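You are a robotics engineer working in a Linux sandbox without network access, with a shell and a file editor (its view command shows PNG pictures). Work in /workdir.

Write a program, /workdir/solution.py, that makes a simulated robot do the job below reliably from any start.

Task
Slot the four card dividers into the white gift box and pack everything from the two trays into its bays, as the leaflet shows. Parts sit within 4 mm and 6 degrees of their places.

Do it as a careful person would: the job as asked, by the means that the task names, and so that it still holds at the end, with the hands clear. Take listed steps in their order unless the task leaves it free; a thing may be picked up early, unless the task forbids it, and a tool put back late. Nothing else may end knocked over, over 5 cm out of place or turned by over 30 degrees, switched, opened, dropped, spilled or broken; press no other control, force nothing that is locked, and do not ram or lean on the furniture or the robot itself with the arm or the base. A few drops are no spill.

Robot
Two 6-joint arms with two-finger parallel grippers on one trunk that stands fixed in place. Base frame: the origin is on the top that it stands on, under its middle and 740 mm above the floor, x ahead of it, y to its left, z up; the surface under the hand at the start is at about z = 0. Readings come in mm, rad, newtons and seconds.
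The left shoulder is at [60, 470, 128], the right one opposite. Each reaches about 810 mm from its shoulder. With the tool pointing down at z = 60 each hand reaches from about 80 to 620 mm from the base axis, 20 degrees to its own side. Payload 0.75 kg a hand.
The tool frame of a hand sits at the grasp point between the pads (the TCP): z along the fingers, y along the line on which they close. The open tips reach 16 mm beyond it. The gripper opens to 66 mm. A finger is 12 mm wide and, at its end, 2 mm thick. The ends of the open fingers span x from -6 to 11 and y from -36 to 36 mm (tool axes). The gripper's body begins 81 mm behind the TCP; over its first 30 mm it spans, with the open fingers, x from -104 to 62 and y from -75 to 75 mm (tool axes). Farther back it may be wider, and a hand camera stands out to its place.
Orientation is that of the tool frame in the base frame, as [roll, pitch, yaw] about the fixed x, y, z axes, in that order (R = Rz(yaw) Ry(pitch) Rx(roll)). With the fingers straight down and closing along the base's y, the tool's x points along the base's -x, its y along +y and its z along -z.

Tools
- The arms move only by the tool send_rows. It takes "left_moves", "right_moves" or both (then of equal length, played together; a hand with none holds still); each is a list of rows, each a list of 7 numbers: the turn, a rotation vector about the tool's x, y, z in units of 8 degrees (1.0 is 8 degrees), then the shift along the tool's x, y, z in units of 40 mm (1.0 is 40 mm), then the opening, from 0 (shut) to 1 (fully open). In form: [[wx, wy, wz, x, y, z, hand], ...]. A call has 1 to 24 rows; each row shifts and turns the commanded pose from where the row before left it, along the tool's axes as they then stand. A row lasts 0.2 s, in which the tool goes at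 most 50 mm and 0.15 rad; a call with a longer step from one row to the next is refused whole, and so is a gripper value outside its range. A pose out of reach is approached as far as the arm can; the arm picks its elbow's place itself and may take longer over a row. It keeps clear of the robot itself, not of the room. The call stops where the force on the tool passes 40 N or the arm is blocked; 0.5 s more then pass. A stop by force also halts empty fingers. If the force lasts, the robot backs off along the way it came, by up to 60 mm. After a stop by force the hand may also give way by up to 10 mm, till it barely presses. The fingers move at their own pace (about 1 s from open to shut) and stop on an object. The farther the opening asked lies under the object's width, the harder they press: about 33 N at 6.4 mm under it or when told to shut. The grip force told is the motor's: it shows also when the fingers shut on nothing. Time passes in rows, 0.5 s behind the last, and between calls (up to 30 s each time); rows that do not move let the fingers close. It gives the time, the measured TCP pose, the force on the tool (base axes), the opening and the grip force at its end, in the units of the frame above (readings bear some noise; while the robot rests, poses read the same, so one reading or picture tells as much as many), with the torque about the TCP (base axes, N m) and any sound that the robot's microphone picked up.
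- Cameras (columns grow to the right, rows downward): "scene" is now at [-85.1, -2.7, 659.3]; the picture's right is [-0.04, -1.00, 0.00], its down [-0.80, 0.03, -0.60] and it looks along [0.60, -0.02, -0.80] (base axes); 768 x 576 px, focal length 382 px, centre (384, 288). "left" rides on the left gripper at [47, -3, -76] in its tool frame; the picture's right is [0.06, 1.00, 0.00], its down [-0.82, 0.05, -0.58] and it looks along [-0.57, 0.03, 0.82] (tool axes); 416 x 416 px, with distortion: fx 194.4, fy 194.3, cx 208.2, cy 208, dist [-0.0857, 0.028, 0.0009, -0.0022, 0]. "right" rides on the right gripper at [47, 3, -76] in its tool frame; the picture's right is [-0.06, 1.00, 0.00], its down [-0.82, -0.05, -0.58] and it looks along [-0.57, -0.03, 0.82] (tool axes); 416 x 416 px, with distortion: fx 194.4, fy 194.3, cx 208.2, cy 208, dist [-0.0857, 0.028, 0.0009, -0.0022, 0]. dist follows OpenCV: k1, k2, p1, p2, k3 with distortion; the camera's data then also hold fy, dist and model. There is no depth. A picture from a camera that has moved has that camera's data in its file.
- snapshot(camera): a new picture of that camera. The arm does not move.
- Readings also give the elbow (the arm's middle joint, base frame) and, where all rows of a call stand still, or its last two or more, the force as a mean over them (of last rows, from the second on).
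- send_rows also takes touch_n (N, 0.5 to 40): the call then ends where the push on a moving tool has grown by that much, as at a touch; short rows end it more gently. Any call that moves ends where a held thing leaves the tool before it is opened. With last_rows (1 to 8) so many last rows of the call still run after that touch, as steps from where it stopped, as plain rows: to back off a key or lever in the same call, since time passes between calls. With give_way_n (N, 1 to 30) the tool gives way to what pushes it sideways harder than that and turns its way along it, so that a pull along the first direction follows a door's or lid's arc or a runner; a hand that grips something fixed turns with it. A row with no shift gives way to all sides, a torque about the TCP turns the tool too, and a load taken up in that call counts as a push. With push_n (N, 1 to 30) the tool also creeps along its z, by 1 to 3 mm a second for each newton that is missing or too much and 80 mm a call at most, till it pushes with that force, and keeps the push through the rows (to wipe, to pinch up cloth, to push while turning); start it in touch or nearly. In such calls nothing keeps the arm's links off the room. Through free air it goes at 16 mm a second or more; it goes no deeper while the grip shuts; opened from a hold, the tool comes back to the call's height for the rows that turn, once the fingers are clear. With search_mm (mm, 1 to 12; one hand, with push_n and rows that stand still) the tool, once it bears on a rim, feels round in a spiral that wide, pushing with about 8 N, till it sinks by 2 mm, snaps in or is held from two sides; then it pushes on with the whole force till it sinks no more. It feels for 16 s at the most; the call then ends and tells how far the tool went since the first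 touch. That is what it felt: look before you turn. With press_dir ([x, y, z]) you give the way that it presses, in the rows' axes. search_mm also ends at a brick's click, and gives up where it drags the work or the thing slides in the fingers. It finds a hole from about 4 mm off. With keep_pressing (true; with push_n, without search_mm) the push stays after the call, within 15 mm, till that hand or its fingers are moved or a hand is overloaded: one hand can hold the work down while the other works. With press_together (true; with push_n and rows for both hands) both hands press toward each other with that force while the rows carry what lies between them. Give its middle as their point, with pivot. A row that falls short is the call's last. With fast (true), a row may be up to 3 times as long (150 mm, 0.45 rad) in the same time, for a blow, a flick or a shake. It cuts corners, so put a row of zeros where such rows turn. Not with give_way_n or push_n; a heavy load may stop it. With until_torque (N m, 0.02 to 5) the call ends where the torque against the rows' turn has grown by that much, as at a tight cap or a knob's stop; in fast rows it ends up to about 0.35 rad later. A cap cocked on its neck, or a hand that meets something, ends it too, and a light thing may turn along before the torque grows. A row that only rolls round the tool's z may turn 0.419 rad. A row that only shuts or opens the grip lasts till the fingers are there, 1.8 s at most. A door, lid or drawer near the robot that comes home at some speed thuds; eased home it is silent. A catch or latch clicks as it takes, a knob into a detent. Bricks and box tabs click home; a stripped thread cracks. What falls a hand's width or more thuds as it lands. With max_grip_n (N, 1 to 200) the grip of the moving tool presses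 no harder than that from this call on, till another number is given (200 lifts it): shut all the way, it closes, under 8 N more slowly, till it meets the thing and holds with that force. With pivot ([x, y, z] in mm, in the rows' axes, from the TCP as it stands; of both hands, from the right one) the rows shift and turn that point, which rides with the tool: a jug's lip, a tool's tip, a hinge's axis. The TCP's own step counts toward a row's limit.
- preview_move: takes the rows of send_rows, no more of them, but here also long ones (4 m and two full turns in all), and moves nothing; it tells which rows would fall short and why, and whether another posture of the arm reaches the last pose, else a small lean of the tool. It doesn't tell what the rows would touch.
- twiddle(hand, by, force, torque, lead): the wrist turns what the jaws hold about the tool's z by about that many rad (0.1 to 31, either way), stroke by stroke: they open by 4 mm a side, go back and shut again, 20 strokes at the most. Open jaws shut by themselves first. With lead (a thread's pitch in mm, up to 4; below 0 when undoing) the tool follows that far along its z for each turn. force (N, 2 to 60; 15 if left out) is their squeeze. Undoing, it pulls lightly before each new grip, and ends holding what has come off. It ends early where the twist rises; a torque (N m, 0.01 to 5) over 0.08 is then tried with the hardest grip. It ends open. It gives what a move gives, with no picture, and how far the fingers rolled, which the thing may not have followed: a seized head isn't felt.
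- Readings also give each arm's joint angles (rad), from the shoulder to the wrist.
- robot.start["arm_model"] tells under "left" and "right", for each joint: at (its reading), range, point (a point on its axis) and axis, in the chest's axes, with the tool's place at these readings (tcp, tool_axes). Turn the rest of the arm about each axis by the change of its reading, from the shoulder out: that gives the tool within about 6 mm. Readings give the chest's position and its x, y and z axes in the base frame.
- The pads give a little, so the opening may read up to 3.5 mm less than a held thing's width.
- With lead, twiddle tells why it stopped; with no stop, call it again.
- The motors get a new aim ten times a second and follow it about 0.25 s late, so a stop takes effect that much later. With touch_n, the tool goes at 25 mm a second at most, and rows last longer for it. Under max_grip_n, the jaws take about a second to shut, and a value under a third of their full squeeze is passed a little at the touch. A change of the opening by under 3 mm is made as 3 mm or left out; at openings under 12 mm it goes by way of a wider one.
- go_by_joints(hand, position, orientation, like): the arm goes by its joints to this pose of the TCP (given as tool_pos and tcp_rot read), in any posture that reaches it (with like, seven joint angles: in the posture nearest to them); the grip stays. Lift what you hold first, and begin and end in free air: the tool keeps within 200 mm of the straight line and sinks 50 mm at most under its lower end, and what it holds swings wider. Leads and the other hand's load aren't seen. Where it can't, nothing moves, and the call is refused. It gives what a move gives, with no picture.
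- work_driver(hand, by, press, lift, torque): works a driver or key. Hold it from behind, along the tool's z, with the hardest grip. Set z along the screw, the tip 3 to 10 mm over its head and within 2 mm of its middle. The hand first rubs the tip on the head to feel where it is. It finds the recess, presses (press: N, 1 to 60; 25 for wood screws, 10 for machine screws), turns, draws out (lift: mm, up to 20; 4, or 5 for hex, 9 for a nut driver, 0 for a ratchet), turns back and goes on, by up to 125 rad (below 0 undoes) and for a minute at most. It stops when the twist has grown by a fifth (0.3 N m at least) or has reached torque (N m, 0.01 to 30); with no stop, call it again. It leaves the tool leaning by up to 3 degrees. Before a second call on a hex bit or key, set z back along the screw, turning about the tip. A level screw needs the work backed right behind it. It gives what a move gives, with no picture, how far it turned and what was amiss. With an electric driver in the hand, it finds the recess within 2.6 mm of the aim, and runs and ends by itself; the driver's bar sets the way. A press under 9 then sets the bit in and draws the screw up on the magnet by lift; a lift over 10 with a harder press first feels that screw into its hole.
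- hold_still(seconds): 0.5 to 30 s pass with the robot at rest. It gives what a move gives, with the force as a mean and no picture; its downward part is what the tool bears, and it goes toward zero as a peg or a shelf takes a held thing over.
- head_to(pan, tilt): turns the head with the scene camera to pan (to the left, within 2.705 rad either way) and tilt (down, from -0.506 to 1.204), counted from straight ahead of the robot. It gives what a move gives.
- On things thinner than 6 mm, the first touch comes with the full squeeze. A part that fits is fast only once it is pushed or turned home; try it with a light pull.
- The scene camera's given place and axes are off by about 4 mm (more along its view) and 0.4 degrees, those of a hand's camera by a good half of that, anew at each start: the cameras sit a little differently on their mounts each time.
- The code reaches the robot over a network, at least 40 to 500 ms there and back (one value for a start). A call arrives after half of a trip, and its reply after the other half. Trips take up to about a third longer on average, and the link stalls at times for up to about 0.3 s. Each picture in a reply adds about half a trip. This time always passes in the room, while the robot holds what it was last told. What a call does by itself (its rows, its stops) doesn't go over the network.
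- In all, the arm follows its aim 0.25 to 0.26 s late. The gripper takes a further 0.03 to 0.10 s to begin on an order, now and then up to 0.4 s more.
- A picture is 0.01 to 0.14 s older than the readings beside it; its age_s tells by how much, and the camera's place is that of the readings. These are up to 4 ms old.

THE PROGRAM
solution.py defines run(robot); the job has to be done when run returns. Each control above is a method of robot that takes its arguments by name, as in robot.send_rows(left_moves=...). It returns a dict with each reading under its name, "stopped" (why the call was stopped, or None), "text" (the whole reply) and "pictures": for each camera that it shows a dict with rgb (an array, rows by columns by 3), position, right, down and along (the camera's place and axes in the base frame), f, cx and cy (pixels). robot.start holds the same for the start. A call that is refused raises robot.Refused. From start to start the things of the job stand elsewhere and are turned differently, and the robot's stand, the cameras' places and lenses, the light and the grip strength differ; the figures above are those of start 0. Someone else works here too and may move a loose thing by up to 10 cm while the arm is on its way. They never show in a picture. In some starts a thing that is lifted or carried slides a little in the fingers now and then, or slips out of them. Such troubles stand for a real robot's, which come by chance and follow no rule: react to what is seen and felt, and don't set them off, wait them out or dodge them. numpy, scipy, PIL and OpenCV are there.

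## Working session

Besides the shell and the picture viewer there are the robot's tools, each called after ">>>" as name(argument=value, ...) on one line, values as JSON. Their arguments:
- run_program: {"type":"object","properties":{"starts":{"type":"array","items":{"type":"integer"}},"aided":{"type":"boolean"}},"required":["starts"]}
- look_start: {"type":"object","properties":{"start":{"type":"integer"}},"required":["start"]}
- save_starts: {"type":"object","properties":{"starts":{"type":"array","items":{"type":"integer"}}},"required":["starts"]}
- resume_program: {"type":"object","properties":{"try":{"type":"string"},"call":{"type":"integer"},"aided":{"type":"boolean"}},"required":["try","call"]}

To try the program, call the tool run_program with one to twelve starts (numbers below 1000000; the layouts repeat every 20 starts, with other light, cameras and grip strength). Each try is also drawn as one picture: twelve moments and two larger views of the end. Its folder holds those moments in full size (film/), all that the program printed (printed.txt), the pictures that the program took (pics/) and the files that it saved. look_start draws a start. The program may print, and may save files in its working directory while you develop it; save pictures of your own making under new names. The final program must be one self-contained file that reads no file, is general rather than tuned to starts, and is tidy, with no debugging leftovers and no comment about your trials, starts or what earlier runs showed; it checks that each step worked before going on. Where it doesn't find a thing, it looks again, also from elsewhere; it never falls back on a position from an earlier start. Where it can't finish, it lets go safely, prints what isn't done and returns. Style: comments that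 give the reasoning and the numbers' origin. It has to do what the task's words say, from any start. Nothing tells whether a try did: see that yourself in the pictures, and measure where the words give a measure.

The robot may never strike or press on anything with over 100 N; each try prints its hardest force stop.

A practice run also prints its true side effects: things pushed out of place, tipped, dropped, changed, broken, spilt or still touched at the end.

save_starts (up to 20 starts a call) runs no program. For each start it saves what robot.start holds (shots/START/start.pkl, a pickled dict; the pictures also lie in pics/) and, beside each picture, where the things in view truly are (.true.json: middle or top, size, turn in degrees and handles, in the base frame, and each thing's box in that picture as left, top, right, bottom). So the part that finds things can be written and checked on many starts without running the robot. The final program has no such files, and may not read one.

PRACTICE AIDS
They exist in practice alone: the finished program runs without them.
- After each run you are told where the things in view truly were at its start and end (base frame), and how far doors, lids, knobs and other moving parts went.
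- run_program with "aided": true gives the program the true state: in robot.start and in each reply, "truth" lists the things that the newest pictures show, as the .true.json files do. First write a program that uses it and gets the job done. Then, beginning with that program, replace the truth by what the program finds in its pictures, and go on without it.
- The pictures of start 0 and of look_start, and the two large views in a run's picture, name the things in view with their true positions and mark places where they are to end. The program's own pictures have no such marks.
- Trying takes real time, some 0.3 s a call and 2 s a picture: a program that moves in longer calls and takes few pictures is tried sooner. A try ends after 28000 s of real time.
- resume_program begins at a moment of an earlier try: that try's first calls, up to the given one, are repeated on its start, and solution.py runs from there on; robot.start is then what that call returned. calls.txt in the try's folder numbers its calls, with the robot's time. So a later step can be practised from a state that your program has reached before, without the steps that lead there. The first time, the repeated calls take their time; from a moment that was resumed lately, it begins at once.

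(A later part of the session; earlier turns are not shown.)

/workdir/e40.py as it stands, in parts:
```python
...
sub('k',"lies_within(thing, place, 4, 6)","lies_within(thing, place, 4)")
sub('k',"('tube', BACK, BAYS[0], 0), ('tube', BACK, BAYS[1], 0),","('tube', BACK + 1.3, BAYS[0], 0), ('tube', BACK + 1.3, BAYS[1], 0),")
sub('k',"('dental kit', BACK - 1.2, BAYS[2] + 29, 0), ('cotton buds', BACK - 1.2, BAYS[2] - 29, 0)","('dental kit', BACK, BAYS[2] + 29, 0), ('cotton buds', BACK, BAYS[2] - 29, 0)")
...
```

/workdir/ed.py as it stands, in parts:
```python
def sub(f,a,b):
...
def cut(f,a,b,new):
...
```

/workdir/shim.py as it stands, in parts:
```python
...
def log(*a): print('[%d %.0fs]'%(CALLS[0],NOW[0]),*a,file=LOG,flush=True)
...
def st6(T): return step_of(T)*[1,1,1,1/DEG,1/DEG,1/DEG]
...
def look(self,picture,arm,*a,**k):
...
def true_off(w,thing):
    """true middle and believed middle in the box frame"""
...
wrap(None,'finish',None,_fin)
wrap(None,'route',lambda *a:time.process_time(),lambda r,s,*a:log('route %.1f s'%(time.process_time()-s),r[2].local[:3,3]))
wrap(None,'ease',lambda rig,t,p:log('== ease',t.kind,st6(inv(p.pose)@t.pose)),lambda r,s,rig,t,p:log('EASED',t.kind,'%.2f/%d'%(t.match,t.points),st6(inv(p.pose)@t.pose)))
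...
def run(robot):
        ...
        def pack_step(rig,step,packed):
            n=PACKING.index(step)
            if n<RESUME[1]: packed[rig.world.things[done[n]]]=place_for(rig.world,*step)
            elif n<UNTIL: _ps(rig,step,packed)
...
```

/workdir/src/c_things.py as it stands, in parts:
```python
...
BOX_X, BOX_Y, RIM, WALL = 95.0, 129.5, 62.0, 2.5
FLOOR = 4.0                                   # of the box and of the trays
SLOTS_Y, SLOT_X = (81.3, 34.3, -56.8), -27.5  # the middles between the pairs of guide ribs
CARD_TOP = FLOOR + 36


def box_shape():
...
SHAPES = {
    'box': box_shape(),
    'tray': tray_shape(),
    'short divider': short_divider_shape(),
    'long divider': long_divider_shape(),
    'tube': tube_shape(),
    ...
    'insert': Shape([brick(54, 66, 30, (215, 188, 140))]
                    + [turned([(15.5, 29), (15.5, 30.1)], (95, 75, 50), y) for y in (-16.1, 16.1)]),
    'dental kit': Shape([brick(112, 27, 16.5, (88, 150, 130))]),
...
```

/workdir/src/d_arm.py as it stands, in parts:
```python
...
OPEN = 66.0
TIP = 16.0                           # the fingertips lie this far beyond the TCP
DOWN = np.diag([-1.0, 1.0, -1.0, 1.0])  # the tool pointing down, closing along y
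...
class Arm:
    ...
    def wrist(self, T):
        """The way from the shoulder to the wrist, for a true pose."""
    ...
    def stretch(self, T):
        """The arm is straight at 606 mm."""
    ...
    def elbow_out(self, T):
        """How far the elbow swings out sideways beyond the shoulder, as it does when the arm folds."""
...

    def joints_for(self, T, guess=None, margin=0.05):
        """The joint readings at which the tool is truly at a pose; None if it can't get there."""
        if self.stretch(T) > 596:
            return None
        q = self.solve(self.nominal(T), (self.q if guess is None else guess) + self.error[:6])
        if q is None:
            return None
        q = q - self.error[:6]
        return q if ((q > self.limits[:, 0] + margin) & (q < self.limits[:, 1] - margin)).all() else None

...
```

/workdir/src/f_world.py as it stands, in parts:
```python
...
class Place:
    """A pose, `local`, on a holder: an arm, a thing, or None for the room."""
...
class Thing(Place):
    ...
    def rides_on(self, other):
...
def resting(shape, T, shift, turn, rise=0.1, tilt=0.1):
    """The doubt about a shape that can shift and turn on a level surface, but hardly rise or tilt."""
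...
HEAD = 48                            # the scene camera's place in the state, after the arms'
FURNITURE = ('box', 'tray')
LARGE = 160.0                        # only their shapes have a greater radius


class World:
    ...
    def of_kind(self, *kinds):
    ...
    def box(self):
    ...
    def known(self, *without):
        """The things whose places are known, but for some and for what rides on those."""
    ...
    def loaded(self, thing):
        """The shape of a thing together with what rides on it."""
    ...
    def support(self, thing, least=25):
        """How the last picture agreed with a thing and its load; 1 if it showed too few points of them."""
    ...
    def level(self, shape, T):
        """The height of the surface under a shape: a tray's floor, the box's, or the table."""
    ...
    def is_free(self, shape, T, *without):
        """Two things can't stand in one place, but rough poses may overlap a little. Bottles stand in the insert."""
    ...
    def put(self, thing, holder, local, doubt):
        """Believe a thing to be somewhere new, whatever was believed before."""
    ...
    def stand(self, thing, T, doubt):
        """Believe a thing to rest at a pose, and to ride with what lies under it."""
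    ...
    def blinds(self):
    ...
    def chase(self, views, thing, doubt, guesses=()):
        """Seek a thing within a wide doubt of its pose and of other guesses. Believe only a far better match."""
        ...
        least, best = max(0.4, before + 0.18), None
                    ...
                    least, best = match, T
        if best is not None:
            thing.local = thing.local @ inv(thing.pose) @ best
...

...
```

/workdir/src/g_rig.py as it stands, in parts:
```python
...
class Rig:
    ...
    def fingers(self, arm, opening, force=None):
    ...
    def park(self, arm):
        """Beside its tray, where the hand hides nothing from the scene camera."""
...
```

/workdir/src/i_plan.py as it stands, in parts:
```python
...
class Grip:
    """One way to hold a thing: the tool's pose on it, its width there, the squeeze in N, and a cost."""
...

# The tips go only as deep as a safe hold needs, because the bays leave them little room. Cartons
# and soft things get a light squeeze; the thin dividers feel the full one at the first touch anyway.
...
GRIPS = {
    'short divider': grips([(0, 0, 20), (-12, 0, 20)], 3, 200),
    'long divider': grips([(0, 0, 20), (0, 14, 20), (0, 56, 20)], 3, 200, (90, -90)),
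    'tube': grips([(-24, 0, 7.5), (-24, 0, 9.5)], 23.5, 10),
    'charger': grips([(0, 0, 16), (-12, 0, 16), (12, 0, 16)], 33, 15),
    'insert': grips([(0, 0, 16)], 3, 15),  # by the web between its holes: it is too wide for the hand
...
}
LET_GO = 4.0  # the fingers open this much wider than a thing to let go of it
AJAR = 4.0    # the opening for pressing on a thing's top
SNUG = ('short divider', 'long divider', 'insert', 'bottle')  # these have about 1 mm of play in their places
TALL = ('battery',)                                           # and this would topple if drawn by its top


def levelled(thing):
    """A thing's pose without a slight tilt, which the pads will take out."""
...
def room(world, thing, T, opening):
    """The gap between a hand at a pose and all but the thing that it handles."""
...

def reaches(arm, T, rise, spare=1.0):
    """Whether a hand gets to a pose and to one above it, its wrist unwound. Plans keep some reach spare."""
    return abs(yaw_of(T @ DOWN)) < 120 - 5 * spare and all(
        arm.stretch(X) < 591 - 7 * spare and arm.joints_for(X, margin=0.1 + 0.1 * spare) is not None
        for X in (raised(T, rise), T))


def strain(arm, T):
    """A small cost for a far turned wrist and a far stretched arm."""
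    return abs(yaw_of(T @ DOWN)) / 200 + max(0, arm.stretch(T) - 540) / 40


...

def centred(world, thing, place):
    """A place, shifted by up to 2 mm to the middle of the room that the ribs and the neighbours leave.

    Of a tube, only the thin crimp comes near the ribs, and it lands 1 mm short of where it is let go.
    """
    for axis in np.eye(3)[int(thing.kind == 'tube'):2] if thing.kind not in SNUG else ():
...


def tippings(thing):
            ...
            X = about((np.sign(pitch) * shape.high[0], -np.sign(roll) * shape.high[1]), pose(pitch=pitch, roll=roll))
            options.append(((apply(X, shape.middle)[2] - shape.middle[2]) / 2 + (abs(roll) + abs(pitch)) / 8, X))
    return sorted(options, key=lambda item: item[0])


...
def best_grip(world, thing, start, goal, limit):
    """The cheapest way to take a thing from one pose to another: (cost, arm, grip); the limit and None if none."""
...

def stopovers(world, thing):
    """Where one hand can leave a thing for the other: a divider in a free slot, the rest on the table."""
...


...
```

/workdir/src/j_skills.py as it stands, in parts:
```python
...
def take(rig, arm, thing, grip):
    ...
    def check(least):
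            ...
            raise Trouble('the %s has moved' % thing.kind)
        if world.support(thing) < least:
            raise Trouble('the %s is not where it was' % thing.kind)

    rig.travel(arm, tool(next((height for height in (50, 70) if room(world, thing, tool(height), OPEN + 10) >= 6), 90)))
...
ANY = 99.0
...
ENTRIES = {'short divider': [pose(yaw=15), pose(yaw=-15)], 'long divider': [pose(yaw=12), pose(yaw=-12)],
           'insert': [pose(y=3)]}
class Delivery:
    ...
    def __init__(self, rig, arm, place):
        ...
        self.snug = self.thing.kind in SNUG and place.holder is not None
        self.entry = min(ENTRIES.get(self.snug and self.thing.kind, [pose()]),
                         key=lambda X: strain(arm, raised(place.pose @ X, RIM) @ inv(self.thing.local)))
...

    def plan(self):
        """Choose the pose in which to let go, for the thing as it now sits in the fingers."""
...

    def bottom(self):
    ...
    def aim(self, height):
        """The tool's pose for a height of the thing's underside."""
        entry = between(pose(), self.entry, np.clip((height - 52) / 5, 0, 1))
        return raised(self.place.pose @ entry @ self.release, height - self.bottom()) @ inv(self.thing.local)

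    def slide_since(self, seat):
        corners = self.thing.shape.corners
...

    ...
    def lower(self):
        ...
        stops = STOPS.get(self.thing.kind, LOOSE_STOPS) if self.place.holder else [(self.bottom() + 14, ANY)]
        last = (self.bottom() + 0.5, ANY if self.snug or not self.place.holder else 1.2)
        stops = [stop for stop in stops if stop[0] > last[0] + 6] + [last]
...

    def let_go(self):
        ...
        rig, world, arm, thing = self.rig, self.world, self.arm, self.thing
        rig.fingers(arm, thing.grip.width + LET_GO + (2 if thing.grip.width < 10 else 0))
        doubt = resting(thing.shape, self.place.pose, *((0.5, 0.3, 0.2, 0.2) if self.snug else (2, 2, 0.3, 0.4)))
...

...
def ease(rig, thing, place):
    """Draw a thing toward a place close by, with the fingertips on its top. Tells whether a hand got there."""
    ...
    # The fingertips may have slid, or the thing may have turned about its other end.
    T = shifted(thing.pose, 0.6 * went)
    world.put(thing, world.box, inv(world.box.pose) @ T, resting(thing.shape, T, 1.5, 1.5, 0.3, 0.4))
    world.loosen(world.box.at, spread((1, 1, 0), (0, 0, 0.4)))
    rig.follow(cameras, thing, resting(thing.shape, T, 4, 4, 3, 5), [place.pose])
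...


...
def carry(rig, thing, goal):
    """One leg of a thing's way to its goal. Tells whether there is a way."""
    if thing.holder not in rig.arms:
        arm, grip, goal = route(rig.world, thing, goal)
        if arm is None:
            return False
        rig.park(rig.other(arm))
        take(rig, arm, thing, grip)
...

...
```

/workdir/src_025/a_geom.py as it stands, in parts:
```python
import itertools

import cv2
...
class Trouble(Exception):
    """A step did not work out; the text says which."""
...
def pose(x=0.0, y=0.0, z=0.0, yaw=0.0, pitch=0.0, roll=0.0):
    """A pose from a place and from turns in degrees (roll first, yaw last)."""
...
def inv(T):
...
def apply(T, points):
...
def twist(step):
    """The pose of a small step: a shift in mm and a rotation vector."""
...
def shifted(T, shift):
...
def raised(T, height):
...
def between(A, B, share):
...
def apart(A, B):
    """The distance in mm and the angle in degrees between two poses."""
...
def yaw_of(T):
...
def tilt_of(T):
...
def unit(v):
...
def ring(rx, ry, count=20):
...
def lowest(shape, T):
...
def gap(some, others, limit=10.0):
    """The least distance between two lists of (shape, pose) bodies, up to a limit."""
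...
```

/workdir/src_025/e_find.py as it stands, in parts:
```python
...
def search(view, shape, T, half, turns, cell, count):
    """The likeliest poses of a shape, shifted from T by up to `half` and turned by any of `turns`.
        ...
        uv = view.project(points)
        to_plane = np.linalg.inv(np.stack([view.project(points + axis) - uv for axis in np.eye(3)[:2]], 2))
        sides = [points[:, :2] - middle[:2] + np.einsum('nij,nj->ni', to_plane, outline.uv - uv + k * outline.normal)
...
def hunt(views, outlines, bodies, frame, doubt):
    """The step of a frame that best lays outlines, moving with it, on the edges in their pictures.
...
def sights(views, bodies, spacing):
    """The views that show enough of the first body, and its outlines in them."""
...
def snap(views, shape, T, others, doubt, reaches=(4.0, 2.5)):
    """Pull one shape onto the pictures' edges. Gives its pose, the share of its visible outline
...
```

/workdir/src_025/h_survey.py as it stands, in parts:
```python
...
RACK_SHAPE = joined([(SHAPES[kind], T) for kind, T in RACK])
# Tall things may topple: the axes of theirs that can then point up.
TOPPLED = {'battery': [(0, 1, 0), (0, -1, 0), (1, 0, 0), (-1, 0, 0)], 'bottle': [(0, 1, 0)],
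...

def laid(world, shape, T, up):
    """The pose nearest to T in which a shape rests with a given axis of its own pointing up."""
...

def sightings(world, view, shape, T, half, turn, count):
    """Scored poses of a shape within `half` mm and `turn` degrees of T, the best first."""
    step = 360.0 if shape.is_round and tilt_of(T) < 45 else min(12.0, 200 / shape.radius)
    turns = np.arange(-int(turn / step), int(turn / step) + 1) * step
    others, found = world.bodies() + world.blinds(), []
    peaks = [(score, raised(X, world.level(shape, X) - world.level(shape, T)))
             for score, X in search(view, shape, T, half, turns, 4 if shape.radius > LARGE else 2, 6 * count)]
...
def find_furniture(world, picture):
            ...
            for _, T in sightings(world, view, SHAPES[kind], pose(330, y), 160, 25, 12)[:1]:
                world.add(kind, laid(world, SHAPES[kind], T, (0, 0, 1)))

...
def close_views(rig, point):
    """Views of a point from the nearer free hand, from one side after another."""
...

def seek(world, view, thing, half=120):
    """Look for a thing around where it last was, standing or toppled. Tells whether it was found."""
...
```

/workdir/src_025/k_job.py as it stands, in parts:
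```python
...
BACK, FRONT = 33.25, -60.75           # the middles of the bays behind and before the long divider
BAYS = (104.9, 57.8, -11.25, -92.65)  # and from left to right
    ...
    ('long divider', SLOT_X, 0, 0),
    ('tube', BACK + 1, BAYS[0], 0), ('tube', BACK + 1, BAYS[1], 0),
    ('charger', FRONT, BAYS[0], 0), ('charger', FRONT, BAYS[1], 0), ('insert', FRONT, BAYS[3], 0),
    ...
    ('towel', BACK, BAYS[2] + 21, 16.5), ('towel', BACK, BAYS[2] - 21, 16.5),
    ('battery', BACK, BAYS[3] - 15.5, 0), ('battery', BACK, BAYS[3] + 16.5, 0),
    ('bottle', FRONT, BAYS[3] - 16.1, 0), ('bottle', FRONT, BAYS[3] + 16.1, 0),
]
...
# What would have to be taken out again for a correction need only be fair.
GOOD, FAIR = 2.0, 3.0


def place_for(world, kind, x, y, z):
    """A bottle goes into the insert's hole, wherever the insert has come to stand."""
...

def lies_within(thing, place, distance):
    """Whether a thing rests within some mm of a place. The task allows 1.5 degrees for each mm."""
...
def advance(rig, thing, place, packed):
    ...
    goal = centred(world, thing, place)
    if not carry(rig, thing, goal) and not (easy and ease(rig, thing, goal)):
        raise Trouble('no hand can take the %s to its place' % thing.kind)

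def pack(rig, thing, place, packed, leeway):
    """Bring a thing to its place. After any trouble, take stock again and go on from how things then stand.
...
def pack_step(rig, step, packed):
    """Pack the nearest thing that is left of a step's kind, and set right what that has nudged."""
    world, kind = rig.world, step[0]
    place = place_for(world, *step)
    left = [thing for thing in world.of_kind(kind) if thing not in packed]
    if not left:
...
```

```bash
cd /workdir && export OMP_NUM_THREADS=1 OPENBLAS_NUM_THREADS=1 && python3 - <<'E'
from ed import *
cut('j','''        self.entry = min(ENTRIES''','''    def plan(self)''','''        self.entry = min(ENTRIES.get(self.thing.kind, [pose()]), key=self.effort) if self.snug else pose()
        self.plan()

    def effort(self, entry):
        T = raised(self.place.pose @ entry, RIM) @ inv(self.thing.local)
        return not reaches(self.arm, T, 8), strain(self.arm, T)

''')
cut('j','''        entry = between(pose(), self.entry''','''    def slide_since''','''        T = self.place.pose @ between(pose(), self.entry, np.clip((height - 52) / 5, 0, 1))
        if self.snug and self.thing.kind == 'bottle' and height > 20:
            # A bottle enters its hole wherever the insert stands, and then draws that along to its place.
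            holes = [self.world.of_kind('insert')[0].pose @ pose(y=y) for y in HOLES]
            T = min(holes, key=lambda hole: apart(hole, self.place.pose)[0])
        return raised(T @ self.release, height - self.bottom()) @ inv(self.thing.local)

''')
sub('j',"last = (self.bottom() + 0.5, ANY if self.snug or not self.place.holder else 1.2)",
 "last = (self.bottom() + 0.5, 1.2 if self.place.holder and not self.thing.kind.endswith('divider') else ANY)")
sub('c','''CARD_TOP = FLOOR + 36
''','''CARD_TOP = FLOOR + 36
HOLES = (-16.1, 16.1)                         # of the insert
''')
sub('c',"for y in (-16.1, 16.1)]),","for y in HOLES]),")
cut('k','def place_for','def lies_within','')
sub('k','''    world, kind = rig.world, step[0]
    place = place_for(world, *step)
''','''    world, (kind, x, y, z) = rig.world, step
    place = Place(world.box, pose(x, y, FLOOR + z))
''')
sub('k',"('tube', BACK + 1, BAYS[0], 0), ('tube', BACK + 1, BAYS[1], 0),","('tube', BACK, BAYS[0], 0), ('tube', BACK, BAYS[1], 0),")
sub('k',"('battery', BACK, BAYS[3] - 15.5, 0), ('battery', BACK, BAYS[3] + 16.5, 0),","('battery', BACK, BAYS[3] - 16, 0), ('battery', BACK, BAYS[3] + 16, 0),")
sub('k',"('bottle', FRONT, BAYS[3] - 16.1, 0), ('bottle', FRONT, BAYS[3] + 16.1, 0),","('bottle', FRONT, BAYS[3] + HOLES[0], 0), ('bottle', FRONT, BAYS[3] + HOLES[1], 0),")
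sub('k',"GOOD, FAIR = 2.0, 3.0","GOOD, FAIR = 2.0, 2.7")
cut('i','def centred','    for axis in np.eye','''def centred(world, thing, place):
    """Where to let go for a place: up to 2 mm off it, in the middle of the room that ribs and neighbours leave."""
    place = Place(place.holder, place.local @ pose(*-np.array(DRIFTS.get(thing.kind, (0, 0)))))
    # Of a tube, only the corners of the thin crimp come near the ribs.
''')
sub('i','''TALL = ('battery',)                                           # and this would topple if drawn by its top
''','''TALL = ('battery',)                                           # and this would topple if drawn by its top
DRIFTS = {'tube': (-1.5, 0), 'charger': (-1.3, 0), 'battery': (0, 0.8)}  # how far these move as they drop, measured
''')
sub('i','''            options.append(((apply(X''','''            X = shifted(X, (0, -apply(X, shape.middle)[1], 0))  # a long edge slides as the thing sinks, its middle falls straight
            options.append(((apply(X''')
sub('i','''        arm.stretch(X) < 591 - 7 * spare and arm.joints_for(X, margin=0.1 + 0.1 * spare) is not None
        for X in (raised(T, rise), T))''','''        arm.stretch(X) < 591 - 7 * spare and arm.has_room(X) and arm.joints_for(X, margin=0.1 + 0.1 * spare) is not None
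        for X in (raised(T, rise), T))''')
sub('d','''    def joints_for(''','''    def has_room(self, T):
        """Whether elbow and wrist stay off the trunk, and off the wall that stands 180 mm beside the shoulder."""
        x, y, z = self.wrist(T)
        return self.elbow_out(T) < 70 and x > -30 and self.sign * y < 80 and z > 0

    def joints_for(''')
for f in ('shim.py','fake.py'):
    sub(f,'place_for(rig.world,*step)','Place(rig.world.box,pose(step[1],step[2],FLOOR+step[3]))')
E
sed -n 1,110p src/e_find.py; grep -n "^def \|^class \|    def " src/a_geom.py; grep -h "release" runs/025_start8/log.txt | grep -v "at \[125" | cut -c1-100 | awk '{$1="";$2="";print}' | uniq | tail -24
```

```text
# ----------------------------------------------------------------------------
# Finding a thing in a picture
# ----------------------------------------------------------------------------
def likeness(seen, colour):
    """How well colours match (0 to 1), from their logs. Shade and blur may darken and dull one."""
    bright = (seen - colour).mean(-1)
    seen, colour = seen - seen.mean(-1, keepdims=True), colour - colour.mean(-1, keepdims=True)
    vivid = np.clip((seen * colour).sum(-1) / ((colour ** 2).sum(-1) + 1e-6), 0.55, 1.25)
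    hue = ((seen - vivid[..., None] * colour) ** 2).sum(-1)
    return np.exp(-0.5 * (hue / 0.2 ** 2 + (bright / np.where(bright > 0, 0.4, 0.55)) ** 2))


def agreement(view, outline, fit, number):
    """The share of a body's outline that is there, less if it has the wrong colour."""
    own = outline.owners == number
    colour = likeness(outline.seen(view)[own], outline.colours[own]).mean()
    return fit[outline.body == number].mean() * min(1.0, colour / 0.65)


def search(view, shape, T, half, turns, cell, count):
    """The likeliest poses of a shape, shifted from T by up to `half` and turned by any of `turns`.

    A pose scores where the shape's colour lies just inside its outline and not just outside.
    Seen on level planes, a shift of the shape is a shift of the picture, which makes that quick.
    """
    n, pad = int(half / cell), int((1.3 * shape.radius + 12) / cell)
    grid = np.arange(-n - pad, n + pad + 1) * cell
    middle = apply(T, shape.middle)
    plane = np.stack(np.meshgrid(grid + middle[0], grid + middle[1], [0.0], indexing='ij'), -1)[:, :, 0]
    logs, maps, best, best_turn = {}, {}, np.zeros((2 * n + 1,) * 2, np.float32), np.zeros((2 * n + 1,) * 2)
    for turn in turns:
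        body = [(shape, about(middle, pose(yaw=turn)) @ T)]
        spacing = shape.radius * view.f[0] / np.linalg.norm(view.T[:3, 3] - middle) / 9
        outline = Outline(view, body, [0], spacing)
        points = outline.points(body)
        points[:, 2] = np.round(points[:, 2] / (3 * cell)) * 3 * cell
        uv = view.project(points)
        to_plane = np.linalg.inv(np.stack([view.project(points + axis) - uv for axis in np.eye(3)[:2]], 2))
        sides = [points[:, :2] - middle[:2] + np.einsum('nij,nj->ni', to_plane, outline.uv - uv + k * outline.normal)
                 for k in (-1.4, 1.4)]
        sides = np.clip(np.round(np.array(sides) / cell).astype(int) + pad, 0, 2 * pad)
        total, full = np.zeros_like(best), 1e-6
        for side, i in zip(*np.nonzero(outline.owners == 0)):
            colour, height = outline.colours[side, i], points[i, 2]
            key = (height, *np.round(colour / 0.3))
            if height not in logs:
                logs[height] = np.log(sample(view.smooth, view.project(plane + (0, 0, height)))) - view.tint
            if key not in maps:
                maps[key] = likeness(logs[height], colour).astype(np.float32)
            (a, b), (c, d) = sides[side, i], sides[1 - side, i]
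            total += maps[key][a:a + 2 * n + 1, b:b + 2 * n + 1] - maps[key][c:c + 2 * n + 1, d:d + 2 * n + 1]
            full += 1 if outline.owners[1 - side, i] else 1 - likeness(outline.colours[1 - side, i], colour)
        best_turn[total / full > best] = turn
        best = np.maximum(best, total / full)
    peaks = np.argwhere((best == cv2.dilate(best, np.ones((5, 5)))) & (best > 0))
    peaks = peaks[np.argsort(-best[peaks[:, 0], peaks[:, 1]])[:count]]
    return [(best[i, j], pose((i - n) * cell, (j - n) * cell) @ about(middle, pose(yaw=best_turn[i, j])) @ T)
            for i, j in peaks]


def hunt(views, outlines, bodies, frame, doubt):
    """The step of a frame that best lays outlines, moving with it, on the edges in their pictures.

    Many steps within the doubt are tried; each round closes in on the best ones with less blur.
    """
    random, mean, cloud = np.random.default_rng(0), np.zeros(6), 1.5 * doubt
    for blur, count in ((4.0, 4000), (3.0, 1000), (2.0, 600), (1.3, 600)):
        steps = random.multivariate_normal(mean, cloud, count)
        turns, scores = Rotation.from_rotvec(-steps[:, 3:]).as_matrix(), []
        for view, outline in zip(views, outlines):
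            log = np.log(cv2.GaussianBlur(view.smooth, (0, 0), blur / 2))
            points = apply(inv(frame), outline.points(bodies)) @ turns + steps[:, None, :3]
            uv = view.pixel(apply(inv(view.T) @ frame, points))
            change = sample(log, uv + blur * outline.normal) - sample(log, uv - blur * outline.normal)
            score = np.clip((change * outline.change).sum(2) / np.maximum(outline.contrast, 0.3), -0.6, 0.6)
            scores.append(score * view.sees(uv))
        score = np.hstack(scores).mean(1) - 0.001 * (steps @ np.linalg.inv(doubt) * steps).sum(1)
        best = steps[np.argsort(-score)[:12]]
        mean, cloud = best[:4].mean(0), 1.5 * np.cov(best.T) + 0.03 * cloud
    return mean


def sights(views, bodies, spacing):
    """The views that show enough of the first body, and its outlines in them."""
    outlines = [Outline(view, bodies, [0], spacing) for view in views]
    enough = [len(outline.uv) >= 8 for outline in outlines]
    return list(itertools.compress(views, enough)), list(itertools.compress(outlines, enough))


def snap(views, shape, T, others, doubt, reaches=(4.0, 2.5)):
    """Pull one shape onto the pictures' edges. Gives its pose, the share of its visible outline
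    that is there (and in the right colour), and the number of points on that outline."""
    first, information = T, np.linalg.inv(doubt)
    for reach in reaches:
        bodies = [(shape, T)] + others
        views, outlines = sights(views, bodies, 2.0)
        if not views:
            return T, 0.0, 0
        design = np.vstack([outline.motion(view, bodies)[0] for view, outline in zip(views, outlines)])
        places, worth = np.hstack([outline.find_edges(view, reach) for view, outline in zip(views, outlines)])
        step, _, fit = settle(design, places, worth, information, step_of(inv(T) @ first),
                              np.maximum(0.7, reach * np.array([0.5, 0.35, 0.25])))
        T = T @ twist(step)
    total, ends = 0.0, np.cumsum([len(outline.uv) for outline in outlines])
    for view, outline, part in zip(views, outlines, np.split(fit, ends)):
        outline.motion(view, [(shape, T)] + others)
        total += agreement(view, outline, part, 0) * len(part)
    return T, total / len(fit), len(fit)
12:class Trouble(Exception):
19:def pose(x=0.0, y=0.0, z=0.0, yaw=0.0, pitch=0.0, roll=0.0):
27:def inv(T):
34:def apply(T, points):
38:def twist(step):
46:def step_of(T):
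50:def adjoint(T):
58:def shifted(T, shift):
64:def raised(T, height):
68:def between(A, B, share):
72:def apart(A, B):
78:def yaw_of(T):
82:def tilt_of(T):
86:def unit(v):
90:def spread(shift, turn):
95:def seen_from(T, frame, doubt):
101:def about(point, turn):
109:class Solid:
112:    def __init__(self, points, colour=(30, 30, 30), spacing=2.0):
132:    def edges(self):
137:    def enter(self, origin, rays):
150:def block(xs, ys, zs, colour=(30, 30, 30), round_off=0.0, spacing=2.0):
163:def ring(rx, ry, count=20):
168:def turned(profile, colour, y=0.0):
173:class Shape:
174:    def __init__(self, solids, is_round=False):
183:    def distance(self, points, limit):
193:def joined(bodies):
199:def lowest(shape, T):
203:def gap(some, others, limit=10.0):
214:def near_sphere(origin, rays, middle, radius):
224:def cast(bodies, origin, rays):
  release [0. 0. 0. 0. 0. 0.] bottom 3.7 at [ 0. 34.3 4. ]
  release [0. 0. 0. 0. 0. 0.] bottom 3.8 at [ 0. -56.8 4. ]
  release [0. 0. 0. 0. 0. 0.] bottom 4.0 at [ 0. 34.3 4. ]
  release [0. 0. 0. 0. 0. 0.] bottom 4.0 at [ 0. 81.3 4. ]
  release [0. 0. 0. 0. 0. 0.] bottom 4.2 at [-27.5 0. 4. ]
  release [-0.5 -0.2 24.1 8. -5. 0.3] bottom 26.4 at [ 34.2 106.4 4. ]
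  release [-0.5 -0.2 21.7 8. -5. 0.3] bottom 23.9 at [ 34.2 106.4 4. ]
  release [-0. 0. 16.4 0. 0. 0. ] bottom 21.8 at [34.2 57.8 4. ]
  release [-0.1 -0.2 24.7 8. 0. 0. ] bottom 26.8 at [-60.8 104.9 4. ]
  release [-0. -0. 19.3 0. 0. 0. ] bottom 23.4 at [-60.8 57.8 4. ]
  release [0. 0. 0. 0. 0. 0.] bottom 3.6 at [-60.8 -92.7 4. ]
  release [ 0. -0.8 4.6 20. 0. 0. ] bottom 3.9 at [31.8 17.8 4. ]
  release [ 0. 0.8 4.6 -20. -0. -0. ] bottom 4.0 at [ 31.8 -39.8 4. ]
  release [-0. -0. 10.5 0. 0. 0. ] bottom 14.5 at [ 33.2 -11.2 4. ]
  release [ 0. -0.8 5.4 16. 0. 0. ] bottom 5.1 at [-60.8 10. 4. ]
  release [-0. 0. 11.8 -4. -0. -0. ] bottom 14.4 at [-60.8 -32.5 4. ]
  release [ 0. -0.8 5.7 16. 0. 0. ] bottom 20.9 at [33.2 9.8 20.5]
  release [ -2.2 0. 16.5 -4. -15. -0.5] bottom 22.4 at [ 33.2 -32.8 20.5]
  release [-0. -0. 9.4 0. 0. 0. ] bottom 13.5 at [ 33.2 -108.2 4. ]
  release [-0. -0. 10. 0. 0. 0.] bottom 13.9 at [ 33.2 -108.2 4. ]
  release [-0. 0. 15.2 0. 0. 0. ] bottom 19.1 at [ 33.2 -74.7 4. ]
  release [0. 0. 0. 0. 0. 0.] bottom 4.0 at [ 0. -16.1 0. ]
  release [0. 0. 0. 0. 0. 0.] bottom 4.0 at [ 0. 16.1 0. ]
```

```bash
cd /workdir && export OMP_NUM_THREADS=1 OPENBLAS_NUM_THREADS=1 && sed -n 1,18p src/a_geom.py && sed -n 72,85p src/a_geom.py && sed -n 173,212p src/a_geom.py && python3 - <<'E'
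from ed import *
sub('a','import itertools\n','import functools\nimport itertools\n')
cut('h','# Tall things may topple','def laid','''# The axes of a thing that can point up when it has toppled.
UP, SIDES = (0, 0, 1), [(0, 1, 0), (0, -1, 0), (1, 0, 0), (-1, 0, 0)]
TOPPLED = {'battery': SIDES, 'tea': SIDES, 'charger': SIDES, 'insert': SIDES, 'bottle': SIDES[:1],
           'short divider': SIDES[:2], 'long divider': SIDES[2:]}


''')
sub('h','laid(world, SHAPES[kind], T, (0, 0, 1))','laid(world, SHAPES[kind], T, UP)')
sub('h','''def sightings(''','''def turns_of(shape, T, most):
    """The turns to try in a search: fine enough that no corner of the shape moves by more than 3.5 mm."""
    step = 360.0 if shape.is_round and tilt_of(T) < 45 else min(12.0, 200 / shape.radius)
    return np.arange(-int(most / step), int(most / step) + 1) * step


def sightings(''')
cut('h','''    step = 360.0 if shape.is_round and tilt_of(T) < 45 else min(12.0, 200 / shape.radius)
    turns =''','''    peaks = [''','''    others, turns, found = world.bodies() + world.blinds(), turns_of(shape, T, turn), []
''')
cut('h','def seek(',None,'''def seek(world, view, thing, half):
    """Look for a thing that has been shifted, around where it last was. Tells whether it was found."""
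    shape, was_lost, thing.lost = world.loaded(thing), thing.lost, True
    T = laid(world, shape, thing.pose, stance(thing, thing.pose))
    found = [X for score, X in sightings(world, view, shape, T, half, 30 if thing.kind in FURNITURE else 90, 6) if score > 0.7]
    if found:
        flat = (0.1, 0.1) if thing.kind in FURNITURE else (1, 2)
        world.stand(thing, found[0], resting(shape, found[0], 3, 2, *flat))
    thing.lost = was_lost
    return bool(found)


def falls(world, view, thing):
    """Scored rough poses into which a thing may have fallen: turned over by a quarter at most, at any height."""
    for up, rise in itertools.product([UP] + TOPPLED.get(thing.kind, []), (0, 20, 45)):
        if (thing.pose[:3, :3] @ up)[2] > -0.7:
            T = raised(laid(world, thing.shape, thing.pose, up), rise)
            peaks = search(view, thing.shape, T, 120, turns_of(thing.shape, T, 180 if thing.shape.is_round else 90), 2, 8)
            yield from itertools.islice((peak for peak in peaks if world.is_free(thing.shape, raised(peak[1], 8))), 2)


def recover(rig, thing, overview):
    """Find a lost thing. It may lie on anything and at any slant, so views from several sides must agree on it."""
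    world, shape, found = rig.world, thing.shape, []
    for half in (120, 260):
        guesses = [thing.pose] if seek(world, overview, thing, half) else []
        views = list(close_views(rig, thing.middle * (1, 1, 0)))
        others = world.bodies() + world.blinds()
        for view in views:
            guesses += [T for _, T in sorted(falls(world, view, thing), key=lambda peak: -peak[0])[:8]]
        for T in guesses:
            for doubt in (resting(shape, T, 6, 6, 10, 10), resting(shape, T, 3, 3, 4, 6)):
                T, match, points = home_in(views, shape, T, others, doubt)
            flat = laid(world, shape, T, stance(thing, T))
            rise, slant = lowest(shape, T) - lowest(shape, flat), apart(T, flat)[1]
            if match > 0.4 and points > 60 and rise > -4 and world.is_free(shape, T):
                plain = rise < 3 and slant < 4
                found.append((match + 0.05 * plain + 0.05 * (tilt_of(T) < 45), flat if plain else T))
        if found:
            T = max(found, key=lambda item: item[0])[1]
            return world.stand(thing, T, resting(shape, T, 1.5, 1.5, 1, 1.5))
    raise Trouble('the %s cannot be found' % thing.kind)


def review(rig):
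    """Check what is believed against the scene camera, and seek what has moved or is lost."""
    world = rig.world
    for arm in rig.arms:
        rig.park(arm)
    picture = rig.picture(None)
    view = world.look(picture, None)
    for thing in world.known():
        # What is in the box is mostly hidden from here, so a poor match says little about it.
        plain = thing is world.box or not (thing.rides_on(world.box) or thing.holder in rig.arms)
        if plain and world.support(thing, 10) < (0.55 if thing.kind in FURNITURE else 0.35) and seek(world, view, thing, 120):
            view = world.look(picture, None)
    for thing in world.things:
        if thing.lost:
            recover(rig, thing, view)
''')
sub('h','''def laid(''','''def stance(thing, T):
    """Of the axes of a thing that can point up, the one that comes nearest to it at a pose."""
    return max([UP] + TOPPLED.get(thing.kind, []), key=lambda up: T[2, :3] @ up)


def laid(''')
open('src/e_find.py','a').write('''

def home_in(views, shape, T, others, doubt):
    """Like `snap`, but from anywhere within a wide doubt."""
    bodies = [(shape, T)] + others
    showing, outlines = sights(views, bodies, 9.0 if shape.radius > LARGE else 4.0)
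    if not showing:
        return T, 0.0, 0
    return snap(views, shape, T @ twist(hunt(showing, outlines, bodies, T, doubt)), others, doubt / 9)
''')
cut('f','''            bodies = [(shape, T)] + others
            showing''','''        if best is not None:''','''            T, match, points = home_in(views, shape, T, others, doubt)
            sunk = thing.kind not in FURNITURE and lowest(shape, T) < self.level(shape, T) - 2.5
            if match > least and points >= 25 and not sunk and self.is_free(thing.shape, T, thing):
                least, best = match, T
''')
sub('f','''FURNITURE = ('box', 'tray')
LARGE = 160.0                        # only their shapes have a greater radius
''','')
open('src/c_things.py','a').write('''FURNITURE = ('box', 'tray')
LARGE = 160.0  # only their shapes have a greater radius
''')
sub('j','''        if world.support(thing) < least:
''','''        if world.support(thing) < least:
            thing.lost = True
''')
# planning
sub('i','''# The tips go only as deep''','''def turning_grips(shape, force):
    """Grips for standing a toppled thing up: across each side that fits the hand, from all round."""
    size, options = shape.high - shape.low, []
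    for across, pitch, yaw in itertools.product((pose(), pose(yaw=90), pose(roll=90)), range(0, 360, 15), (0, 180)):
        T = across @ pose(pitch=pitch) @ pose(yaw=yaw)
        tool = shifted(T, shape.middle + 0.2 * size * T[:3, 2]) @ DOWN @ pose(z=10 - TIP)
        options.append(Grip(tool, size @ np.abs(T[:3, 1]), force, 3))
    return [grip for grip in options if grip.width < OPEN - 1]


# The tips go only as deep''')
sub('i','''LET_GO = 4.0 ''','''TURNING_GRIPS = {kind: turning_grips(SHAPES[kind], force)
                 for kind, force in (('battery', 33), ('bottle', 25), ('charger', 15), ('insert', 8), ('tea', 8))}
LET_GO = 4.0 ''')
cut('i','def reaches','def strain','''def reaches(arm, T, rise, spare=1.0):
    """Whether a hand gets to a pose and to one above it, its wrist unwound. Plans keep some reach spare."""
    def easy(X):
        q = arm.joints_for(X, margin=0.1 + 0.1 * spare) if arm.stretch(X) < 591 - 7 * spare and arm.has_room(X) else None
        return q is not None and abs(q[3]) < 1.5 and q[4] > 0.25  # a nearly straight wrist would whirl round

    return abs(yaw_of(T @ DOWN)) < 120 - 5 * spare and easy(raised(T, rise)) and easy(T)


''')
cut('i','def stopovers',None,'''def stopovers(world, thing, stances=(UP,), yaws=(0, 90)):
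    """Where one hand can leave a thing for the other: a divider in a free slot, the rest on the table."""
    if thing.kind.endswith('divider'):
        places = [Place(world.box, pose(0, y, FLOOR)) for y in SLOTS_Y if thing.kind == 'short divider']
    else:
        places = [Place(None, laid(world, thing.shape, pose(x, y, 0, yaw), up))
                  for x, y, up, yaw in itertools.product((125, 95), (0, 90, -90), stances, yaws)]
    return [place for place in places if max(apart(place.pose, thing.pose)) > 15
            and gap([(thing.shape, raised(place.pose, 1))], world.bodies(thing), 30) > (0.3 if place.holder else 20)]


def handholds(world, thing, T, spare):
    """The arms and grips that can hold a thing at a pose with some room to spare, each with a cost for leaning."""
    found = {}
    for grip in GRIPS[thing.kind] + TURNING_GRIPS.get(thing.kind, []):
        tool = T @ grip.tool
        lean = tilt_of(tool @ DOWN)
        if lean < 65 and abs(tool[2, 1]) < 0.7 and room(world, thing, tool, min(OPEN, grip.width + 6 + spare)) > 1:
            found.update({(arm, grip): grip.cost + (lean / 30) ** 2 for arm in world.arms if reaches(arm, tool, 90)})
    return found


def righting(world, thing):
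    """The first leg of the shortest way, by stopovers, that leaves a thing upright and square; None if there is none.

    Taken with the hand leaning one way and put down with it leaning the other, a thing turns over by a quarter.
    """
    places = stopovers(world, thing, [UP] + TOPPLED.get(thing.kind, []), range(0, 360, 45))

    @functools.lru_cache(None)
    def holds_at(place):
        return handholds(world, thing, levelled(thing), 0) if place is thing else handholds(world, thing, place.pose, 12)

    @functools.lru_cache(None)
    def leg(start, more):
        for place in places if holds_at(start) else ():
            if more or (tilt_of(place.pose) if thing.shape.is_round else apart(pose(), place.local)[1]) < 1:
                costs = {way: cost + holds_at(place)[way] for way, cost in holds_at(start).items() if way in holds_at(place)}
                if costs and (not more or leg(place, more - 1)):
                    return (*min(costs, key=costs.get), place)
        return None

    return leg(thing, 0) or leg(thing, 1) or leg(thing, 2) or leg(thing, 3)


def route(world, thing, goal):
    """The next leg of a thing's way to a place: the arm, the grip and the leg's end; None if there is no way."""
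    (cost, arm, grip), stop = best_grip(world, thing, levelled(thing), goal.pose, 30), goal
    # A stopover is worth its while if it saves about 14 mm of free fall.
    for place in stopovers(world, thing) if cost > 7 else ():
        first = best_grip(world, thing, levelled(thing), place.pose, cost - 3.5)
        second = first[1] and best_grip(world, thing, place.pose, goal.pose, cost - 3.5 - first[0])
        if second and second[1]:
            cost, arm, grip, stop = 3 + first[0] + second[0], first[1], first[2], place
    if arm is not None:
        return arm, grip, stop
    onward = any(best_grip(world, thing, place.pose, goal.pose, 25)[1] for place in stopovers(world, thing))
    return righting(world, thing) if onward else None


def clearing(world, thing):
    """The nearest place to which a hemmed-in thing can be drawn for a hand to get at it; None if there is none."""
    def play(T):
        return gap([(thing.shape, raised(T, 2))], world.bodies(thing), 0)

    ways, least = [np.r_[way, 0] for way in ring(1, 1, 36)], play(thing.pose) - 1
    for distance in range(10, 160, 10):
        ways = [way for way in ways if play(shifted(thing.pose, distance * way)) > least]
        for T in sorted((shifted(thing.pose, distance * way) for way in ways), key=play, reverse=True):
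            if handholds(world, thing, T, 12):
                return Place(None, T)
    return None
''')
sub('j','''        arm, grip, goal = route(rig.world, thing, goal)
        if arm is None:
            return False
''','''        leg = route(rig.world, thing, goal)
        if leg is None:
            return False
        arm, grip, goal = leg
''')
sub('j','''    T = shifted(thing.pose, 0.6 * went)
    world.put(thing, world.box, inv(world.box.pose) @ T, resting(thing.shape, T, 1.5, 1.5, 0.3, 0.4))
''','''    T = shifted(thing.pose, went - 0.6 * unit(went))
    world.stand(thing, T, resting(thing.shape, T, 1.5, 1.5, 0.3, 0.4))
''')
sub('j','''        rig.fingers(arm, thing.grip.width + LET_GO + (2 if thing.grip.width < 10 else 0))''',
'''        rig.fingers(arm, thing.grip.width + LET_GO + (10 if self.place.holder is None else 2 * (thing.grip.width < 10)))''')
cut('k','''    if not carry(rig, thing, goal) and''','def pack(','''    if carry(rig, thing, goal) or (easy and lies_within(thing, place, 25) and ease(rig, thing, goal)):
        return
    clear = None if thing.holder is world.box else clearing(world, thing)
    thing.lost = clear is not None and ease(rig, thing, clear)
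    raise Trouble('no hand can take the %s to its place' % thing.kind)


''')
sub('shim.py',"r[2].local[:3,3]))","r and st6(r[2].local)))\nwrap(None,'recover',lambda *a:time.process_time(),lambda r,s,rig,t,v:log('RECOVERED',t.kind,'%.0f s'%(time.process_time()-s),t.middle,'yaw %.0f tilt %.0f'%(yaw_of(t.pose),tilt_of(t.pose)),true_off(rig.world,t)))")
E
(timeout 560 python3 fake.py 3 16 17 16:topple > o1.txt 2>&1 & timeout 560 python3 fake.py 4 18 19 18:topple > o2.txt 2>&1; wait); cat o1.txt o2.txt; for s in 3 4; do grep -E "==|TROUBLE|SEEK|RECOV|route|PLACED|EVENT" runs/fake_start$s/log.txt | cut -c1-160 | head -24; done
```

```text
import itertools

import cv2
import numpy as np
from scipy.linalg import block_diag
from scipy.spatial import ConvexHull
from scipy.spatial.transform import Rotation

DEG = np.pi / 180


class Trouble(Exception):
    """A step did not work out; the text says which."""


# ----------------------------------------------------------------------------
# Poses: 4 x 4 matrices, lengths in mm
# ----------------------------------------------------------------------------
def apart(A, B):
    """The distance in mm and the angle in degrees between two poses."""
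    step = step_of(inv(A) @ B)
    return np.linalg.norm(step[:3]), np.linalg.norm(step[3:]) / DEG


def yaw_of(T):
    return np.arctan2(T[1, 0], T[0, 0]) / DEG


def tilt_of(T):
    return np.arccos(min(1.0, T[2, 2])) / DEG


class Shape:
    def __init__(self, solids, is_round=False):
        self.solids, self.is_round = solids, is_round  # a round shape doesn't show a turn about its z
        self.edges = np.vstack([s.edges() for s in solids])
        self.corners = np.vstack([s.points for s in solids])
        self.frame = np.vstack([self.corners, self.edges[:, :3]])
        self.low, self.high = self.corners.min(0), self.corners.max(0)
        self.middle = (self.low + self.high) / 2
        self.radius = np.linalg.norm(self.corners - self.middle, axis=1).max()

    def distance(self, points, limit):
        """How far the nearest of the points lies outside (below 0: inside), up to a limit."""
        points = points[((points > self.low - limit) & (points < self.high + limit)).all(1)]
        for solid in self.solids if len(points) else ():
            near = points[((points > solid.low - limit) & (points < solid.high + limit)).all(1)]
            if len(near):
                limit = min(limit, (near @ solid.planes[:, :3].T + solid.planes[:, 3]).max(1).min())
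        return limit


def joined(bodies):
    """One shape from several (shape, pose) bodies."""
    return Shape([Solid(apply(T, solid.points), solid.colour, solid.spacing) for shape, T in bodies
                  for solid in shape.solids])


def lowest(shape, T):
    return apply(T, shape.corners)[:, 2].min()


def gap(some, others, limit=10.0):
    """The least distance between two lists of (shape, pose) bodies, up to a limit."""
    for (a, A), (b, B) in itertools.product(some, others):
        T = inv(B) @ A
        middle = apply(T, a.middle)
        if np.linalg.norm(middle - np.clip(middle, b.low, b.high)) < a.radius + max(limit, 0):
            reach = max(limit, 0.1)
            limit = min(limit, b.distance(apply(T, a.frame), reach), a.distance(apply(inv(T), b.frame), reach))
    return limit

/workdir/runs/fake_start3/all.py:84: RuntimeWarning: invalid value encountered in arccos
  return np.arccos(min(1.0, T[2, 2])) / DEG
Stopped: no hand can take the battery to its place. Not packed: battery, battery, bottle, bottle.
took 277 s calls 482 looks 151 events left []

/workdir/runs/fake_start4/all.py:84: RuntimeWarning: invalid value encountered in arccos
  return np.arccos(min(1.0, T[2, 2])) / DEG
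/workdir/runs/fake_start4/all.py:2018: UserWarning: Gimbal lock detected. Setting third angle to zero since it is not possible to uniquely determine all angles.
  take(rig, arm, thing, grip)
Stopped: the bottle is not in the hand. Not packed: bottle, bottle.
took 345 s calls 267 looks 76 events left []

[34 43s] route 0.6 s [125.   0.   0.   0.   0.   0.]
[34 43s] == take battery left [283.3 322.1  35.7] grip [ 0.  0. 66.] [0. 0. 0.]
[47 53s] EVENT ['16', 'topple']
[47 54s] TROUBLE the left arm was stopped: the held thing left the tool
[53 58s] SEEK battery 0.97 False [0. 0. 0. 0. 0. 0.] [283.3 322.   85.8]
[59 66s] RECOVERED battery 18 s [283.3 322.2  18. ] yaw -2 tilt 90 
[59 66s] route 0.5 s None
[59 66s] == ease battery [  0.5  -0.  -10.    0.    0.    0. ]
[81 90s] TROUBLE no hand can take the battery to its place
[86 99s] SEEK battery 0.97 True [ 0.  -0.  -0.1 -0.1  0.1 -0.2] [283.3 322.2  18. ]
[92 107s] RECOVERED battery 17 s [283.3 322.2  18. ] yaw -2 tilt 90 
[92 107s] route 0.4 s None
[92 107s] == ease battery [  0.5  -0.  -10.    0.    0.    0. ]
[114 131s] TROUBLE no hand can take the battery to its place
[119 140s] SEEK battery 0.97 True [ 0.   0.1 -0.1 -0.1  0.1 -0.2] [283.3 322.2  18. ]
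[125 148s] RECOVERED battery 17 s [283.3 322.2  18. ] yaw -2 tilt 90 
[125 148s] route 0.5 s None
[125 148s] == ease battery [  0.5  -0.  -10.    0.    0.    0. ]
[147 172s] TROUBLE no hand can take the battery to its place
[152 181s] SEEK battery 0.97 True [ 0.1  0.  -0.1 -0.1  0.1 -0.2] [283.3 322.2  18. ]
[158 189s] RECOVERED battery 17 s [283.3 322.2  18. ] yaw -2 tilt 90 
[158 189s] route 0.5 s None
[158 189s] == ease battery [  0.5  -0.  -10.    0.    0.    0. ]
[180 213s] TROUBLE no hand can take the battery to its place
[34 44s] route 0.0 s [ -60.8 -108.8    4.     0.     0.     0. ]
[34 44s] == take bottle right [ 261.2 -390.4   46. ] grip [ 0.  0. 84.] [0. 0. 0.]
[47 53s] EVENT ['18', 'topple']
[47 54s] TROUBLE the right arm was stopped: the held thing left the tool
[53 58s] SEEK bottle 0.95 False [0. 0. 0. 0. 0. 0.] [ 261.1 -390.4   96. ]
[59 65s] RECOVERED bottle 12 s [ 261.1 -390.3   18. ] yaw -0 tilt 90 
[59 65s] route 27.3 s [125.  42.  14.  90.   0.   0.]
[59 65s] == take bottle right [ 261.1 -390.3   18. ] grip [ 0.  11.6 42. ] [-90.  90.   0.]
[70 74s] TROUBLE the bottle is not in the hand
[75 82s] route 22.9 s [125.  42.  14.  90.   0.   0.]
[75 82s] == take bottle right [ 261.  -390.2   17.8] grip [ 0.  11.6 42. ] [-90.  90.   0.]
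[86 91s] TROUBLE the bottle is not in the hand
[91 99s] route 23.0 s [125.  42.  14.  90.   0.   0.]
[91 99s] == take bottle right [ 260.9 -390.1   17.8] grip [ 0.  11.6 42. ] [-90.  90.   0.]
[102 109s] TROUBLE the bottle is not in the hand
[107 116s] route 22.7 s [125.  42.  14.  90.   0.   0.]
[107 116s] == take bottle right [ 260.9 -390.1   17.8] grip [ 0.  11.6 42. ] [-90.  90.   0.]
[118 126s] TROUBLE the bottle is not in the hand
[123 133s] route 22.6 s [125.  42.  14.  90.   0.   0.]
[123 133s] == take bottle right [ 260.9 -390.1   17.9] grip [ 0.  11.6 42. ] [-90.  90.   0.]
[134 143s] TROUBLE the bottle is not in the hand
[139 150s] route 23.0 s [125.  42.  14.  90.   0.   0.]
[139 150s] == take bottle right [ 260.9 -390.1   17.8] grip [ 0.  11.6 42. ] [-90.  90.   0.]
[150 160s] TROUBLE the bottle is not in the hand
```

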